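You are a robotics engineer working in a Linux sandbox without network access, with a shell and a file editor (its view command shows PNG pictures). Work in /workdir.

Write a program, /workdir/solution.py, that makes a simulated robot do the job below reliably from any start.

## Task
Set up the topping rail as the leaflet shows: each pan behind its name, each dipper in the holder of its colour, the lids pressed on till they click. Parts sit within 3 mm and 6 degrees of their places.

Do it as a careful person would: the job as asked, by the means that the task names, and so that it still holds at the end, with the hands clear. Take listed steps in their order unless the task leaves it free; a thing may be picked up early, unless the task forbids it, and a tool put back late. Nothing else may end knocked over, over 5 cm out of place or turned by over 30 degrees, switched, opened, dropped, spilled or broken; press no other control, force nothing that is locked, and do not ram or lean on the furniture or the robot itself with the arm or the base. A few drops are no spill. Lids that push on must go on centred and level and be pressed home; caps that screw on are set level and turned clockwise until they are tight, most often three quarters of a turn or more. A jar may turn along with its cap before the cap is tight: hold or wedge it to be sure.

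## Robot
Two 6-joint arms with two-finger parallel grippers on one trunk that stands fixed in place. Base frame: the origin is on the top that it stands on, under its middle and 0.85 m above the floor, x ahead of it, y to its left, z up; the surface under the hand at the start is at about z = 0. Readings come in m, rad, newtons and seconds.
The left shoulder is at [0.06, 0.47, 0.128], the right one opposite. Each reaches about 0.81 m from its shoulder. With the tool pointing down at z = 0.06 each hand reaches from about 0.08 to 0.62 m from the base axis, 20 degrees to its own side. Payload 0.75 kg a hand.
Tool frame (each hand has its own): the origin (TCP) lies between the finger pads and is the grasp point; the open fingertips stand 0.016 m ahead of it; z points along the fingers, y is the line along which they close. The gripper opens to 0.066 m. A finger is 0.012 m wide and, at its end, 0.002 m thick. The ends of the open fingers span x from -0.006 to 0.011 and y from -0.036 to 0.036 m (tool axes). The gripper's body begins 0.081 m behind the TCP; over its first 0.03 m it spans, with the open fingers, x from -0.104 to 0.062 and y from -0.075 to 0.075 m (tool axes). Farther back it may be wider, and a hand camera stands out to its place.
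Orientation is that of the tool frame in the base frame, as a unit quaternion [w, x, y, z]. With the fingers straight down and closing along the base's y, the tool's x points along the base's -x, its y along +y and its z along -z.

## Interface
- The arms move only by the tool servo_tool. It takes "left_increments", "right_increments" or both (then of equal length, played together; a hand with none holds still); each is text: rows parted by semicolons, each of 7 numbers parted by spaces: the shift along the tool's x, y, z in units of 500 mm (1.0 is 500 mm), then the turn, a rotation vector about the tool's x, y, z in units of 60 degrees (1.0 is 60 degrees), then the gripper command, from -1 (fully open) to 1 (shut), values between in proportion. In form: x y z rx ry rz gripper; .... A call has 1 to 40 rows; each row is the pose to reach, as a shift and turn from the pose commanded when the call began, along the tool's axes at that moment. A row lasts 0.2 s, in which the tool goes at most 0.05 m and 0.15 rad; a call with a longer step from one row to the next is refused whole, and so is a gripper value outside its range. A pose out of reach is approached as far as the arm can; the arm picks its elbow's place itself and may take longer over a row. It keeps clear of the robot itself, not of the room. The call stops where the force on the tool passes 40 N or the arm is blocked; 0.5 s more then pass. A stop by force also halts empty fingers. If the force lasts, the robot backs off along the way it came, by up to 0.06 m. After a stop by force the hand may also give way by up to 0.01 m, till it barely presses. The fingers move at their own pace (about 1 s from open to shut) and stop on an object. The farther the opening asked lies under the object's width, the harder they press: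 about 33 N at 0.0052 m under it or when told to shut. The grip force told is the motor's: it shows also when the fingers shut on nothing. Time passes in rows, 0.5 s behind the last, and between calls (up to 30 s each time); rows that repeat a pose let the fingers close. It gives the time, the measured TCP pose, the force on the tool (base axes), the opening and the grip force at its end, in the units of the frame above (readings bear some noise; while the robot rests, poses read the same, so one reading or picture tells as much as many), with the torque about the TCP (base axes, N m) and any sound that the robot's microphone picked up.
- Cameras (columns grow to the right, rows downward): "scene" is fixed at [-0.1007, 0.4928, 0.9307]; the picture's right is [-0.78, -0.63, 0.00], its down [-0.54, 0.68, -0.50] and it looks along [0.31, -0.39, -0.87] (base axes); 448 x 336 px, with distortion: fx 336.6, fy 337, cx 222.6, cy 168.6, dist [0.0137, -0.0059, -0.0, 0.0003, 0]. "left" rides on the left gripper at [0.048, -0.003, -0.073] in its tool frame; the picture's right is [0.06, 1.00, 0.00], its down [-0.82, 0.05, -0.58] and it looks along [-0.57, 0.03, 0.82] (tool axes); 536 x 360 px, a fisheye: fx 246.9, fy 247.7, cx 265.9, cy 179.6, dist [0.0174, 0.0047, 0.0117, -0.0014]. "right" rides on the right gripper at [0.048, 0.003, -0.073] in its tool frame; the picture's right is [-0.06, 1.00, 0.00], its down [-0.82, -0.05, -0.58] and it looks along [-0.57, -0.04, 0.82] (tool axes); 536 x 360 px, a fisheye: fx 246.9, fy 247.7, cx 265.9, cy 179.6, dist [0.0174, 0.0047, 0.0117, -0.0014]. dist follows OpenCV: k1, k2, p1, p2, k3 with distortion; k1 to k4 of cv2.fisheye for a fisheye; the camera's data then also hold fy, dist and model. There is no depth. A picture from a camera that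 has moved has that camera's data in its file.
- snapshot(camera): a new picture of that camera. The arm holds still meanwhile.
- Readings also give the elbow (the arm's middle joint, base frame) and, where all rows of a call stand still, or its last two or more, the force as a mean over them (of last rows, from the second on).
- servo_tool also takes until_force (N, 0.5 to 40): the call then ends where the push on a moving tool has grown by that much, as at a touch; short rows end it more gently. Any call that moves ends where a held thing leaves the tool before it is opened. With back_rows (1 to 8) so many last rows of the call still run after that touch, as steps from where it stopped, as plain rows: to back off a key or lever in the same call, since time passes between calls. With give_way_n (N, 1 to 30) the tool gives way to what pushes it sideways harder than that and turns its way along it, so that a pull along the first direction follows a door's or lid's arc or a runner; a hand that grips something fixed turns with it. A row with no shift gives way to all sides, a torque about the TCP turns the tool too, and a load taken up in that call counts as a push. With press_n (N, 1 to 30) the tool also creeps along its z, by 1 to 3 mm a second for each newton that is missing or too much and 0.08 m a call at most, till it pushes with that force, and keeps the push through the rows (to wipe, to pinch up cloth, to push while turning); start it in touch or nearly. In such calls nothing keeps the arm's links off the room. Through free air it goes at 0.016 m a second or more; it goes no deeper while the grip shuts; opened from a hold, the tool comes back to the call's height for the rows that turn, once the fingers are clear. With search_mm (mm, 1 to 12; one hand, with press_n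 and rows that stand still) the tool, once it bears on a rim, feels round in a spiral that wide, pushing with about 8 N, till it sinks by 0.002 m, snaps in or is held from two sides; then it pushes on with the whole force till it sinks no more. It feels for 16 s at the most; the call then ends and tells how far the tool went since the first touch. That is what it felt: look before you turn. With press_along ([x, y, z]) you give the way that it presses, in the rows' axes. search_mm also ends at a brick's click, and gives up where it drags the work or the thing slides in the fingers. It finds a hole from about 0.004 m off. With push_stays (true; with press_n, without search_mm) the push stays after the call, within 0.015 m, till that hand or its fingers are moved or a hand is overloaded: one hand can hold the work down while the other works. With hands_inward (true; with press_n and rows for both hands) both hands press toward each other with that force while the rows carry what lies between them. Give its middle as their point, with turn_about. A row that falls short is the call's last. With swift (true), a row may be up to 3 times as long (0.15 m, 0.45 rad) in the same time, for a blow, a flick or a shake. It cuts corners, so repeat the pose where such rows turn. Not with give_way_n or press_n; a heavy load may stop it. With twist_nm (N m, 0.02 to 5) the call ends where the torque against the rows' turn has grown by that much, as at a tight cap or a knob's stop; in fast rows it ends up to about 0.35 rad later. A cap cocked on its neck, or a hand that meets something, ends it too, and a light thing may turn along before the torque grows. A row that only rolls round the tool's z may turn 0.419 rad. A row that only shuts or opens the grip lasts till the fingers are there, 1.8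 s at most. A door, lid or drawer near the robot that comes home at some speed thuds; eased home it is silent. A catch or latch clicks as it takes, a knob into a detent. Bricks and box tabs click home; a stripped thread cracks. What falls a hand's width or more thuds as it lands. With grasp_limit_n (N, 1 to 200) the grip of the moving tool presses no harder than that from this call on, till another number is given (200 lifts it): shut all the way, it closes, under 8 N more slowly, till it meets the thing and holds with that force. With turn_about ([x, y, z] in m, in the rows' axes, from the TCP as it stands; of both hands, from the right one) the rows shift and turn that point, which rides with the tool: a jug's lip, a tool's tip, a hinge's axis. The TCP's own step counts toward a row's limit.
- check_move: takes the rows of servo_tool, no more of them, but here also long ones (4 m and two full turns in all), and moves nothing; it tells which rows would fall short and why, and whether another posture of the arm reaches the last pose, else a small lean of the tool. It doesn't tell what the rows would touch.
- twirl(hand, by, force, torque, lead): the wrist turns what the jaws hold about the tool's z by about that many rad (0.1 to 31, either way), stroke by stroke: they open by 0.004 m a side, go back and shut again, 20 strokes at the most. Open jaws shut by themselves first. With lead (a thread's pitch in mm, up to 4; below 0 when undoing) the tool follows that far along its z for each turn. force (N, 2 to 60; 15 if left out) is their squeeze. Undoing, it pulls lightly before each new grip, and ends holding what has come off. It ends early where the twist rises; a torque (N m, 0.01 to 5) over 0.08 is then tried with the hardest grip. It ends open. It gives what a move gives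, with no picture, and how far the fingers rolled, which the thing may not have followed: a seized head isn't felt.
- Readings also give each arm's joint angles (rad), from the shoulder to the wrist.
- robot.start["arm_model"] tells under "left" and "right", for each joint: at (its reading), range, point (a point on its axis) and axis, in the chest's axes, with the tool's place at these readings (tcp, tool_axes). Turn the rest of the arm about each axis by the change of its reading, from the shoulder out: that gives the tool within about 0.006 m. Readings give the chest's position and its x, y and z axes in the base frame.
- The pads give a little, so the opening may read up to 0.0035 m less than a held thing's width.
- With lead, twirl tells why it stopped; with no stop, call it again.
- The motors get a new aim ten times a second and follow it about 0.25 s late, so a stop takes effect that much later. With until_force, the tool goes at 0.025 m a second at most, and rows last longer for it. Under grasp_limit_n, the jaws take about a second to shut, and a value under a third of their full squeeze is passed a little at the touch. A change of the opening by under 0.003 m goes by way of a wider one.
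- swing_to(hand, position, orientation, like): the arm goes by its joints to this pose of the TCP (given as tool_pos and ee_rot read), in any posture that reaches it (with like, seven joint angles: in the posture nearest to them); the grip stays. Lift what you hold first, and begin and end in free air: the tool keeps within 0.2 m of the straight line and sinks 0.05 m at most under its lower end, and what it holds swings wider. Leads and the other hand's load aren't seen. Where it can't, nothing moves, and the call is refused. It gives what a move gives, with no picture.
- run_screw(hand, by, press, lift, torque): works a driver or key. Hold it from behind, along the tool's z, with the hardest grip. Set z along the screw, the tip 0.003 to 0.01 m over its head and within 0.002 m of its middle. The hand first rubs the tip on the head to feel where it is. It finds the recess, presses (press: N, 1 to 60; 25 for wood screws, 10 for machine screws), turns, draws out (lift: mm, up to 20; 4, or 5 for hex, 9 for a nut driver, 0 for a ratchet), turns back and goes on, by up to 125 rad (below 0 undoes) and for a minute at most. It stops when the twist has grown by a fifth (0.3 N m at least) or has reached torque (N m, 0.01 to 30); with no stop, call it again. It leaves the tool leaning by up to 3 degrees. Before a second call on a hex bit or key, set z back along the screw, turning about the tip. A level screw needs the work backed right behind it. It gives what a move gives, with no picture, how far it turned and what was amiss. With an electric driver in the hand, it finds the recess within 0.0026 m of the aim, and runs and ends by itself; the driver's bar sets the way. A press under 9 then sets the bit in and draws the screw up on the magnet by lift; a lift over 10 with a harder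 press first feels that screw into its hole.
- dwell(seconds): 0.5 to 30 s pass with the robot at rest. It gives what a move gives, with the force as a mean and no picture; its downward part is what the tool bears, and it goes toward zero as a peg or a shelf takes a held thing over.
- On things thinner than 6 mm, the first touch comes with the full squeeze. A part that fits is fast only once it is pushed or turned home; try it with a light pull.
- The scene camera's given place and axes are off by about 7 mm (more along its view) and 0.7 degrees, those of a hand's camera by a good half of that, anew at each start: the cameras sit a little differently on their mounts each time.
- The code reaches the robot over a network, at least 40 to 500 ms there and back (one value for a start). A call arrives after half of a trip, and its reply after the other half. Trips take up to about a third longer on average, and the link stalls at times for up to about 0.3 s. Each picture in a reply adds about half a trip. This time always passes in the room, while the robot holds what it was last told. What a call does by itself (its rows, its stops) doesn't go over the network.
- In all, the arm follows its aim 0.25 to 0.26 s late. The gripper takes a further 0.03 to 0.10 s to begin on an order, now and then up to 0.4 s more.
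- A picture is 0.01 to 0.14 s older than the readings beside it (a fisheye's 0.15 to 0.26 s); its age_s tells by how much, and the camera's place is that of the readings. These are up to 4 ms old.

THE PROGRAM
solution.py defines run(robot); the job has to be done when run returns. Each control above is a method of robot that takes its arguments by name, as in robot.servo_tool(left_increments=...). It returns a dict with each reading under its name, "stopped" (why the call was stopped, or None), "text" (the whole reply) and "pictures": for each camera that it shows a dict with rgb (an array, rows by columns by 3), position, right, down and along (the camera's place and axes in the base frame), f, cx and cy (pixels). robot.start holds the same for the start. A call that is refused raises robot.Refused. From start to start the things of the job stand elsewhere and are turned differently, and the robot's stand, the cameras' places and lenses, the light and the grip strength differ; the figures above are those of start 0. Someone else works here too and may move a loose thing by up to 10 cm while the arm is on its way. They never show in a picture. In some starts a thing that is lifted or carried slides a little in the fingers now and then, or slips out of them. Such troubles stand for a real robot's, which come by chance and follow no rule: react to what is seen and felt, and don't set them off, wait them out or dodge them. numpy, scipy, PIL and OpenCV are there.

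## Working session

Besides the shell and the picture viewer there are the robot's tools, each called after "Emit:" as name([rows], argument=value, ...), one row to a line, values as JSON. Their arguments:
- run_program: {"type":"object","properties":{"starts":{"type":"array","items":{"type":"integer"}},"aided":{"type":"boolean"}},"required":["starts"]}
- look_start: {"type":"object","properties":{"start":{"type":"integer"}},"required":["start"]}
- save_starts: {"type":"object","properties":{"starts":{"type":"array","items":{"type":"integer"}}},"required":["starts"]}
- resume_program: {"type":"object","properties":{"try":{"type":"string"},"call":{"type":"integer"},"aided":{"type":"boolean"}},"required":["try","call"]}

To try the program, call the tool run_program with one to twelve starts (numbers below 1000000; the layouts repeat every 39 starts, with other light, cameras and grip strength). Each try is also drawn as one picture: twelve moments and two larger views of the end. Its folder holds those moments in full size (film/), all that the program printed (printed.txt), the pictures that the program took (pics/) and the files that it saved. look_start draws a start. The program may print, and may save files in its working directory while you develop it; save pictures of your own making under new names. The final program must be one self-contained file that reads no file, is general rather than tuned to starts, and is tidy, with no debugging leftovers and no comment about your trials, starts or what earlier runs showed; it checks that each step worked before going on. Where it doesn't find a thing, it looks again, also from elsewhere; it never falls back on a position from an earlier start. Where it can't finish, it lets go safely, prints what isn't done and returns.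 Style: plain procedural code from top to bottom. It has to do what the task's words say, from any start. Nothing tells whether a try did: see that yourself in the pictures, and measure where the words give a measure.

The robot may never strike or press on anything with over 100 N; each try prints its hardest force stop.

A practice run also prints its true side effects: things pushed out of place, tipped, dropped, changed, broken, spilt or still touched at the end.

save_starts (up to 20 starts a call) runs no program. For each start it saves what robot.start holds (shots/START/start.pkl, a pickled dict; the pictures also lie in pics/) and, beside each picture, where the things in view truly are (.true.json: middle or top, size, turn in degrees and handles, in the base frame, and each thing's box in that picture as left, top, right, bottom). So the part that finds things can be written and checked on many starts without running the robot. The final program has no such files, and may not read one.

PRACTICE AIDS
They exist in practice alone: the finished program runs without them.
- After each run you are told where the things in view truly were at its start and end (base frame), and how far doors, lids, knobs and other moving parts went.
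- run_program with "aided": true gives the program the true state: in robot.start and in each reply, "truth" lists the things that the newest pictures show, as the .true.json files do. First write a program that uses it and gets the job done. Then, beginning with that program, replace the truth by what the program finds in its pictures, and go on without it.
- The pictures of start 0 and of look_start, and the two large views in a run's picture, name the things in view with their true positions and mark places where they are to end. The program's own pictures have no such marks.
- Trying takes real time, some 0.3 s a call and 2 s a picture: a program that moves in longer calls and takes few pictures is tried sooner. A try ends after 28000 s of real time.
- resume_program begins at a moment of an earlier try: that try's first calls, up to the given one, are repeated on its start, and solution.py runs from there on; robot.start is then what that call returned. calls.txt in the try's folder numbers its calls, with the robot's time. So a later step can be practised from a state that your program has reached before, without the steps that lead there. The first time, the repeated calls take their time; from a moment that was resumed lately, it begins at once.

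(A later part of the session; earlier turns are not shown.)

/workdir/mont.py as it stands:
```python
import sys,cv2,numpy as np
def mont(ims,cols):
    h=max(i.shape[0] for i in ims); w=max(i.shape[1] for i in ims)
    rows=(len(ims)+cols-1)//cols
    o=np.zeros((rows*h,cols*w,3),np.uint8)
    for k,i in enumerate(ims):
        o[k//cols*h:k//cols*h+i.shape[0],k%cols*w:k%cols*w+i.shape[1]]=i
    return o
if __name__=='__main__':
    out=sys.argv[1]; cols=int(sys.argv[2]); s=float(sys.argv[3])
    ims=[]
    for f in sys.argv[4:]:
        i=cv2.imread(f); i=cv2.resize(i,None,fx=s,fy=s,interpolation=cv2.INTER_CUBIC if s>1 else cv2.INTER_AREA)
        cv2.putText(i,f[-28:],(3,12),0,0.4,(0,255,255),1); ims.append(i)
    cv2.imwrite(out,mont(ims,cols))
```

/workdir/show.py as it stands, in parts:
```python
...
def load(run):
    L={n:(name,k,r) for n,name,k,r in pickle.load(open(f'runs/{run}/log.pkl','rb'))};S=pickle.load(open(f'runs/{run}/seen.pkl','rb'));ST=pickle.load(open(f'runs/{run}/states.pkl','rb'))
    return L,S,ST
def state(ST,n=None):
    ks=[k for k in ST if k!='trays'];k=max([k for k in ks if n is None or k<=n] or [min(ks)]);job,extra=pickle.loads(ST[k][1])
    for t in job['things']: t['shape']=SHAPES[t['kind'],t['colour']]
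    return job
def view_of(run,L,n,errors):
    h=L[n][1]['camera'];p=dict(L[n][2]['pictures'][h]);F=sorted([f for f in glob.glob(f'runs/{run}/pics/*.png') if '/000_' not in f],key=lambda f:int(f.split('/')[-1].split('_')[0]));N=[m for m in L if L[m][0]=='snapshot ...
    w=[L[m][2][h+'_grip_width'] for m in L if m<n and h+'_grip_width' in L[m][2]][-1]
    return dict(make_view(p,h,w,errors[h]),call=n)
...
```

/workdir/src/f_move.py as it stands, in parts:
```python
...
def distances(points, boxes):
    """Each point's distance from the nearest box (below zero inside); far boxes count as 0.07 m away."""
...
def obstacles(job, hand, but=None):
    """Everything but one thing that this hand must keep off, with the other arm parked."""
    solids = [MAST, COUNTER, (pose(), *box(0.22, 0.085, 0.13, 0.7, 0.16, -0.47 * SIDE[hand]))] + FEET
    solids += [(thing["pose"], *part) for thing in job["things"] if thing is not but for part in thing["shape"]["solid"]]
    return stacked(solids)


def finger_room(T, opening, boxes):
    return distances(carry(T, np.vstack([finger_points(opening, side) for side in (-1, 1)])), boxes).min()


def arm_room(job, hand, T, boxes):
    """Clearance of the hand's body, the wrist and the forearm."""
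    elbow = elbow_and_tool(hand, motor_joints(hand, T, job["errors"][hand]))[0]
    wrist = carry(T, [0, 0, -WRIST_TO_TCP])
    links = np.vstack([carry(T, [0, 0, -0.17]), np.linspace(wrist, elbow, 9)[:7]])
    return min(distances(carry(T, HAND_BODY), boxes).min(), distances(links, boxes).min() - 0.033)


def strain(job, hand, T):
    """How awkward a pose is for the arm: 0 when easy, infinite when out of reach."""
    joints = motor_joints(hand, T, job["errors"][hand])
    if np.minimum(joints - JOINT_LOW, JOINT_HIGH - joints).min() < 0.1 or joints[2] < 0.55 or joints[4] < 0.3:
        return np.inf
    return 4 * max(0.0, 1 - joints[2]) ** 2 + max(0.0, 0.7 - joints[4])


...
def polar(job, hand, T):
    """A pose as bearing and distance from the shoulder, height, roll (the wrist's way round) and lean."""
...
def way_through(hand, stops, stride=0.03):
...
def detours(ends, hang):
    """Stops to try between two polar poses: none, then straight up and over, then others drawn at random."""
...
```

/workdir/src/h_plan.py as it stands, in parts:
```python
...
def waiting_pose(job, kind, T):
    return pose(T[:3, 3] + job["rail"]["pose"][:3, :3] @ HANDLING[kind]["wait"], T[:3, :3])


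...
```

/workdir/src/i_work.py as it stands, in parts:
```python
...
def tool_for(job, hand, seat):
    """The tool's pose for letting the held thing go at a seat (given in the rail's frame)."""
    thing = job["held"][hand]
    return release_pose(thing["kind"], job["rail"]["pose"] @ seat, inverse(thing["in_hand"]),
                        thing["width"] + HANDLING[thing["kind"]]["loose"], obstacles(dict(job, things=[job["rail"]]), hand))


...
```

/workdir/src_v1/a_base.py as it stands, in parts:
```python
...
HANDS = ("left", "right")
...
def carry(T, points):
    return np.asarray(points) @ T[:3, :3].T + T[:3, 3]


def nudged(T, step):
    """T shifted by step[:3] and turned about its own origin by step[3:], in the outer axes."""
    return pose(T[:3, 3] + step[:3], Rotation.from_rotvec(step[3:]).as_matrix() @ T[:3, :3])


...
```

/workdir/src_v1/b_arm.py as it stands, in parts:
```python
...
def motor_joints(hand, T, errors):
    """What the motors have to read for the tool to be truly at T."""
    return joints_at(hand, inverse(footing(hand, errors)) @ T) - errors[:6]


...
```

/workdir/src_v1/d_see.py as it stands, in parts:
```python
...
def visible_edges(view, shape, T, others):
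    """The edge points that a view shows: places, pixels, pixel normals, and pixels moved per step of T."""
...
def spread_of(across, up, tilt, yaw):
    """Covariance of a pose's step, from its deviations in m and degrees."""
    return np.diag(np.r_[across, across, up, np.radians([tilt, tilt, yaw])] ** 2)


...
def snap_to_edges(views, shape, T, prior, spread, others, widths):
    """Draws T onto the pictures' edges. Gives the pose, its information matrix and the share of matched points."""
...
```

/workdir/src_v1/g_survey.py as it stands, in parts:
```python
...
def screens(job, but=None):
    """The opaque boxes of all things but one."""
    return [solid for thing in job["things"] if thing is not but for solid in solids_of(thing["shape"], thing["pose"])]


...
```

```bash
cd /workdir; export OMP_NUM_THREADS=1 OPENBLAS_NUM_THREADS=1; cat > mv.py <<'E'
import pickle,sys,numpy as np
for run in sys.argv[1:]:
    L=pickle.load(open(f'runs/{run}/log.pkl','rb'));last={};R={};prev={}
    for n,name,k,r in L:
        P=dict(R);R.update(r)
        if name!='snapshot': continue
        h=k['camera']
        for t in r.get('truth',[]):
            c=np.array(t['centre']);key=t['name']
            if key=='topping rail':
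                if key in last and np.linalg.norm(c-last[key][1])>.005: print(run,'rail moved between',last[key][0],n,last[key][1],c,'hand',prev.get(h),R[h+'_tool_pos'])
                last[key]=(n,c)
        prev[h]=R[h+'_tool_pos']
E
python3 mv.py 014_start40; cat > dbgway.py <<'E'
from show import *
run=sys.argv[1];L,S,ST=load(run);job=state(ST);seat=pickle.loads(ST[max(k for k in ST if k!='trays')][1])[1]
hand=[h for h in HANDS if job['held'][h]][0];t=job['held'][hand];goal=waiting_pose(job,t['kind'],tool_for(job,hand,seat));start=job['goal'][hand]
boxes=obstacles(job,hand,t);ld=carry(t['in_hand'],t['shape']['hull']);ends=[polar(job,hand,T) for T in (start,goal)];print(ends)
for stops in list(islice(detours(ends,.04),4)):
    print(stops)
    for T in way_through(hand,ends[:1]+stops+ends[1:])[::2]: print(T[:3,3],'%.3f %.3f %.3f'%(arm_room(job,hand,T,boxes),finger_room(T,.054,boxes),distances(carry(T,ld),boxes).min()),strain(job,hand,T),motor_joints(hand,T,job['errors'][hand]))
E
python3 dbgway.py 014_start58 | head -32 | cut -c1-170
```

```text
014_start40 rail moved between 86 90 [0.326 0.023 0.043] [ 0.344 -0.045  0.043] hand [0.3193, 0.0712, 0.2203] [0.2751, 0.179, 0.0916]
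[array([-0.74,  0.35,  0.09,  2.3 ,  0.02, -0.55]), array([-1.02,  0.57,  0.17,  0.98,  0.01, -0.15])]
[]
[0.33 0.22 0.1 ] 0.037 0.035 0.019 0.0 [ 0.93  0.35  1.63 -0.27  1.53  2.48]
[0.34 0.18 0.11] 0.037 0.055 0.013 0.0 [ 0.97  0.36  1.55 -0.3   1.49  2.29]
[0.35 0.15 0.12] 0.037 0.070 0.019 0.0 [ 1.    0.38  1.46 -0.3   1.45  2.08]
[0.35 0.12 0.13] 0.037 0.052 0.037 0.0 [ 1.01  0.42  1.35 -0.28  1.42  1.86]
[0.36 0.08 0.14] 0.037 0.036 0.028 0.0 [ 1.03  0.47  1.21 -0.23  1.43  1.63]
[0.36 0.04 0.15] 0.037 0.050 0.008 0.0 [ 1.04  0.56  1.02 -0.17  1.48  1.38]
[0.36 0.   0.16] 0.037 0.058 0.014 0.3274097620714394 [ 1.05  0.71  0.71 -0.1   1.61  1.14]
[array([-0.74,  0.35,  0.19,  2.3 ,  0.02, -0.55]), array([-1.02,  0.57,  0.19,  0.98,  0.01, -0.15])]
[0.32 0.23 0.11] 0.037 0.052 0.046 0.0 [ 0.91  0.31  1.63 -0.25  1.61  2.55]
[0.32 0.23 0.16] 0.037 0.070 0.070 0.0 [ 0.91  0.26  1.53 -0.26  1.76  2.5 ]
[0.33 0.22 0.19] 0.037 0.070 0.070 0.0 [ 0.93  0.26  1.43 -0.29  1.79  2.38]
[0.34 0.18 0.19] 0.037 0.070 0.070 0.0 [ 0.97  0.3   1.36 -0.31  1.72  2.2 ]
[0.35 0.15 0.19] 0.037 0.070 0.070 0.0 [ 0.99  0.34  1.28 -0.3   1.66  2.  ]
[0.35 0.12 0.19] 0.037 0.070 0.070 0.0 [ 1.01  0.39  1.18 -0.28  1.61  1.8 ]
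[0.36 0.08 0.19] 0.037 0.070 0.070 0.0 [ 1.03  0.47  1.05 -0.23  1.59  1.58]
[0.36 0.04 0.19] 0.037 0.070 0.048 0.0737909060970386 [ 1.04  0.57  0.86 -0.17  1.62  1.35]
[0.36 0.   0.19] 0.037 0.070 0.044 inf [ 1.05  0.76  0.52 -0.11  1.74  1.12]
[ 0.36 -0.02  0.17] 0.037 0.066 0.022 inf [ 1.06  0.86  0.41 -0.07  1.75  1.02]
[array([-0.74,  0.35,  0.19,  2.3 ,  0.02, -0.55]), array([-1.02,  0.5 ,  0.19,  0.98,  0.01, -0.15])]
[0.32 0.23 0.11] 0.037 0.052 0.046 0.0 [ 0.91  0.31  1.63 -0.25  1.61  2.55]
[0.32 0.23 0.16] 0.037 0.070 0.070 0.0 [ 0.91  0.26  1.53 -0.26  1.76  2.5 ]
[0.32 0.22 0.19] 0.037 0.070 0.070 0.0 [ 0.93  0.24  1.46 -0.29  1.79  2.39]
[0.33 0.2  0.19] 0.037 0.070 0.070 0.0 [ 0.97  0.25  1.44 -0.3   1.7   2.21]
[0.33 0.17 0.19] 0.037 0.070 0.070 0.0 [ 1.    0.25  1.41 -0.3   1.62  2.03]
[0.33 0.14 0.19] 0.037 0.070 0.070 0.0 [ 1.02  0.26  1.38 -0.28  1.55  1.83]
[0.33 0.11 0.19] 0.037 0.070 0.070 0.0 [ 1.04  0.29  1.32 -0.23  1.5   1.62]
[0.33 0.09 0.19] 0.037 0.070 0.065 0.0 [ 1.05  0.34  1.25 -0.17  1.48  1.39]
[0.33 0.06 0.19] 0.037 0.070 0.044 0.0 [ 1.06  0.4   1.14 -0.1   1.49  1.17]
[0.33 0.02 0.18] 0.037 0.070 0.034 0.025736912089001817 [ 1.06  0.55  0.92 -0.07  1.56  1.05]
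[ 0.36 -0.02  0.17] 0.037 0.066 0.022 inf [ 1.06  0.86  0.41 -0.07  1.75  1.02]
```

```bash
cd /workdir; export OMP_NUM_THREADS=1 OPENBLAS_NUM_THREADS=1; cat > chg.py <<'E'
from show import *
import lib;lib.VERB=False
out={}
for run in sys.argv[1:]:
    L,S,ST=load(run);ks=sorted(k for k in ST if k!='trays' and ST[k][0]=='take')
    for k in ks:
        job=state(ST,k);ns=[n for n in L if n>k and L[n][0]=='snapshot'][:2]
        for n in ns:
            v=view_of(run,L,n,job['errors'])
            for t in job['things']:
                if t['kind']=='leaflet' or t['place']: continue
                o=screens(job,t);c=len(visible_edges(v,t['shape'],t['pose'],o)[0]);d=np.linalg.norm((v['camera']-t['pose'])[:3,3])
                if c<20 or d>.4: continue
                f=lambda T:snap_to_edges([v],t['shape'],T,T,spread_of(.0015,.001,.5,1),o,(2,1.3,1))[2]
                out.setdefault(t['kind'],[]).append((c,d,f(t['pose']),f(nudged(t['pose'],np.array([.03,.04,0,0,0,.2]))),run[4:],n))
for k,r in out.items():
    A=np.array([x[:4] for x in r]);print(k,len(r),'count',np.percentile(A[:,0],[10,50,90]),'share',np.percentile(A[:,2],[0,2,10,50]),'wrong',np.percentile(A[:,3],[10,50,75,90]))
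    print('   ',[(x[0],round(x[1],2),round(x[2],2),x[4],x[5]) for x in sorted(r,key=lambda x:x[2])[:6]])
E
python3 chg.py 014_start{4,40,41,42,46,58} | sed 's/np.float64//g'
```

```text
rail 28 count [ 34.   67.  285.4] share [0.59 0.62 0.68 0.74] wrong [0.   0.32 0.37 0.41]
    [(26, (0.36), (0.59), 'start4', 205), (50, (0.23), (0.65), 'start4', 140), (41, (0.24), (0.67), 'start41', 194), (22, (0.33), (0.68), 'start4', 299), (70, (0.26), (0.71), 'start41', 192), (51, (0.37), (0.71), 'start4', 202)]
pan 41 count [ 36. 100. 132.] share [0.47 0.48 0.54 0.71] wrong [0.   0.35 0.4  0.47]
    [(25, (0.25), (0.47), 'start46', 113), (54, (0.27), (0.49), 'start46', 110), (25, (0.19), (0.49), 'start4', 89), (61, (0.2), (0.5), 'start40', 90), (51, (0.19), (0.54), 'start58', 122), (40, (0.18), (0.55), 'start40', 93)]
pack 28 count [35.9 78.  78. ] share [0.51 0.52 0.74 0.87] wrong [0.14 0.23 0.28 0.33]
    [(78, (0.18), (0.51), 'start58', 87), (78, (0.16), (0.52), 'start58', 91), (26, (0.35), (0.73), 'start4', 89), (24, (0.36), (0.75), 'start4', 86), (31, (0.19), (0.77), 'start41', 91), (39, (0.2), (0.83), 'start41', 88)]
lid 25 count [ 46.  147.  179.8] share [0.48 0.53 0.65 0.79] wrong [0.   0.26 0.32 0.34]
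    [(44, (0.4), (0.48), 'start41', 192), (52, (0.38), (0.59), 'start4', 140), (49, (0.39), (0.63), 'start4', 137), (147, (0.18), (0.7), 'start4', 299), (100, (0.22), (0.72), 'start46', 194), (148, (0.13), (0.73), 'start4', 377)]
bar 17 count [77.4 86.  91. ] share [0.36 0.43 0.63 0.76] wrong [0.17 0.3  0.33 0.47]
    [(86, (0.13), (0.36), 'start41', 194), (23, (0.34), (0.59), 'start42', 95), (91, (0.16), (0.66), 'start4', 170), (91, (0.16), (0.7), 'start46', 156), (91, (0.14), (0.72), 'start4', 173), (91, (0.13), (0.73), 'start46', 161)]
dipper 20 count [23.9 40.5 56.6] share [0.56 0.59 0.67 0.76] wrong [0.   0.32 0.39 0.48]
    [(23, (0.19), (0.56), 'start41', 146), (26, (0.28), (0.64), 'start42', 95), (68, (0.19), (0.67), 'start4', 170), (41, (0.16), (0.69), 'start41', 146), (48, (0.17), (0.69), 'start4', 173), (22, (0.22), (0.72), 'start46', 161)]
```

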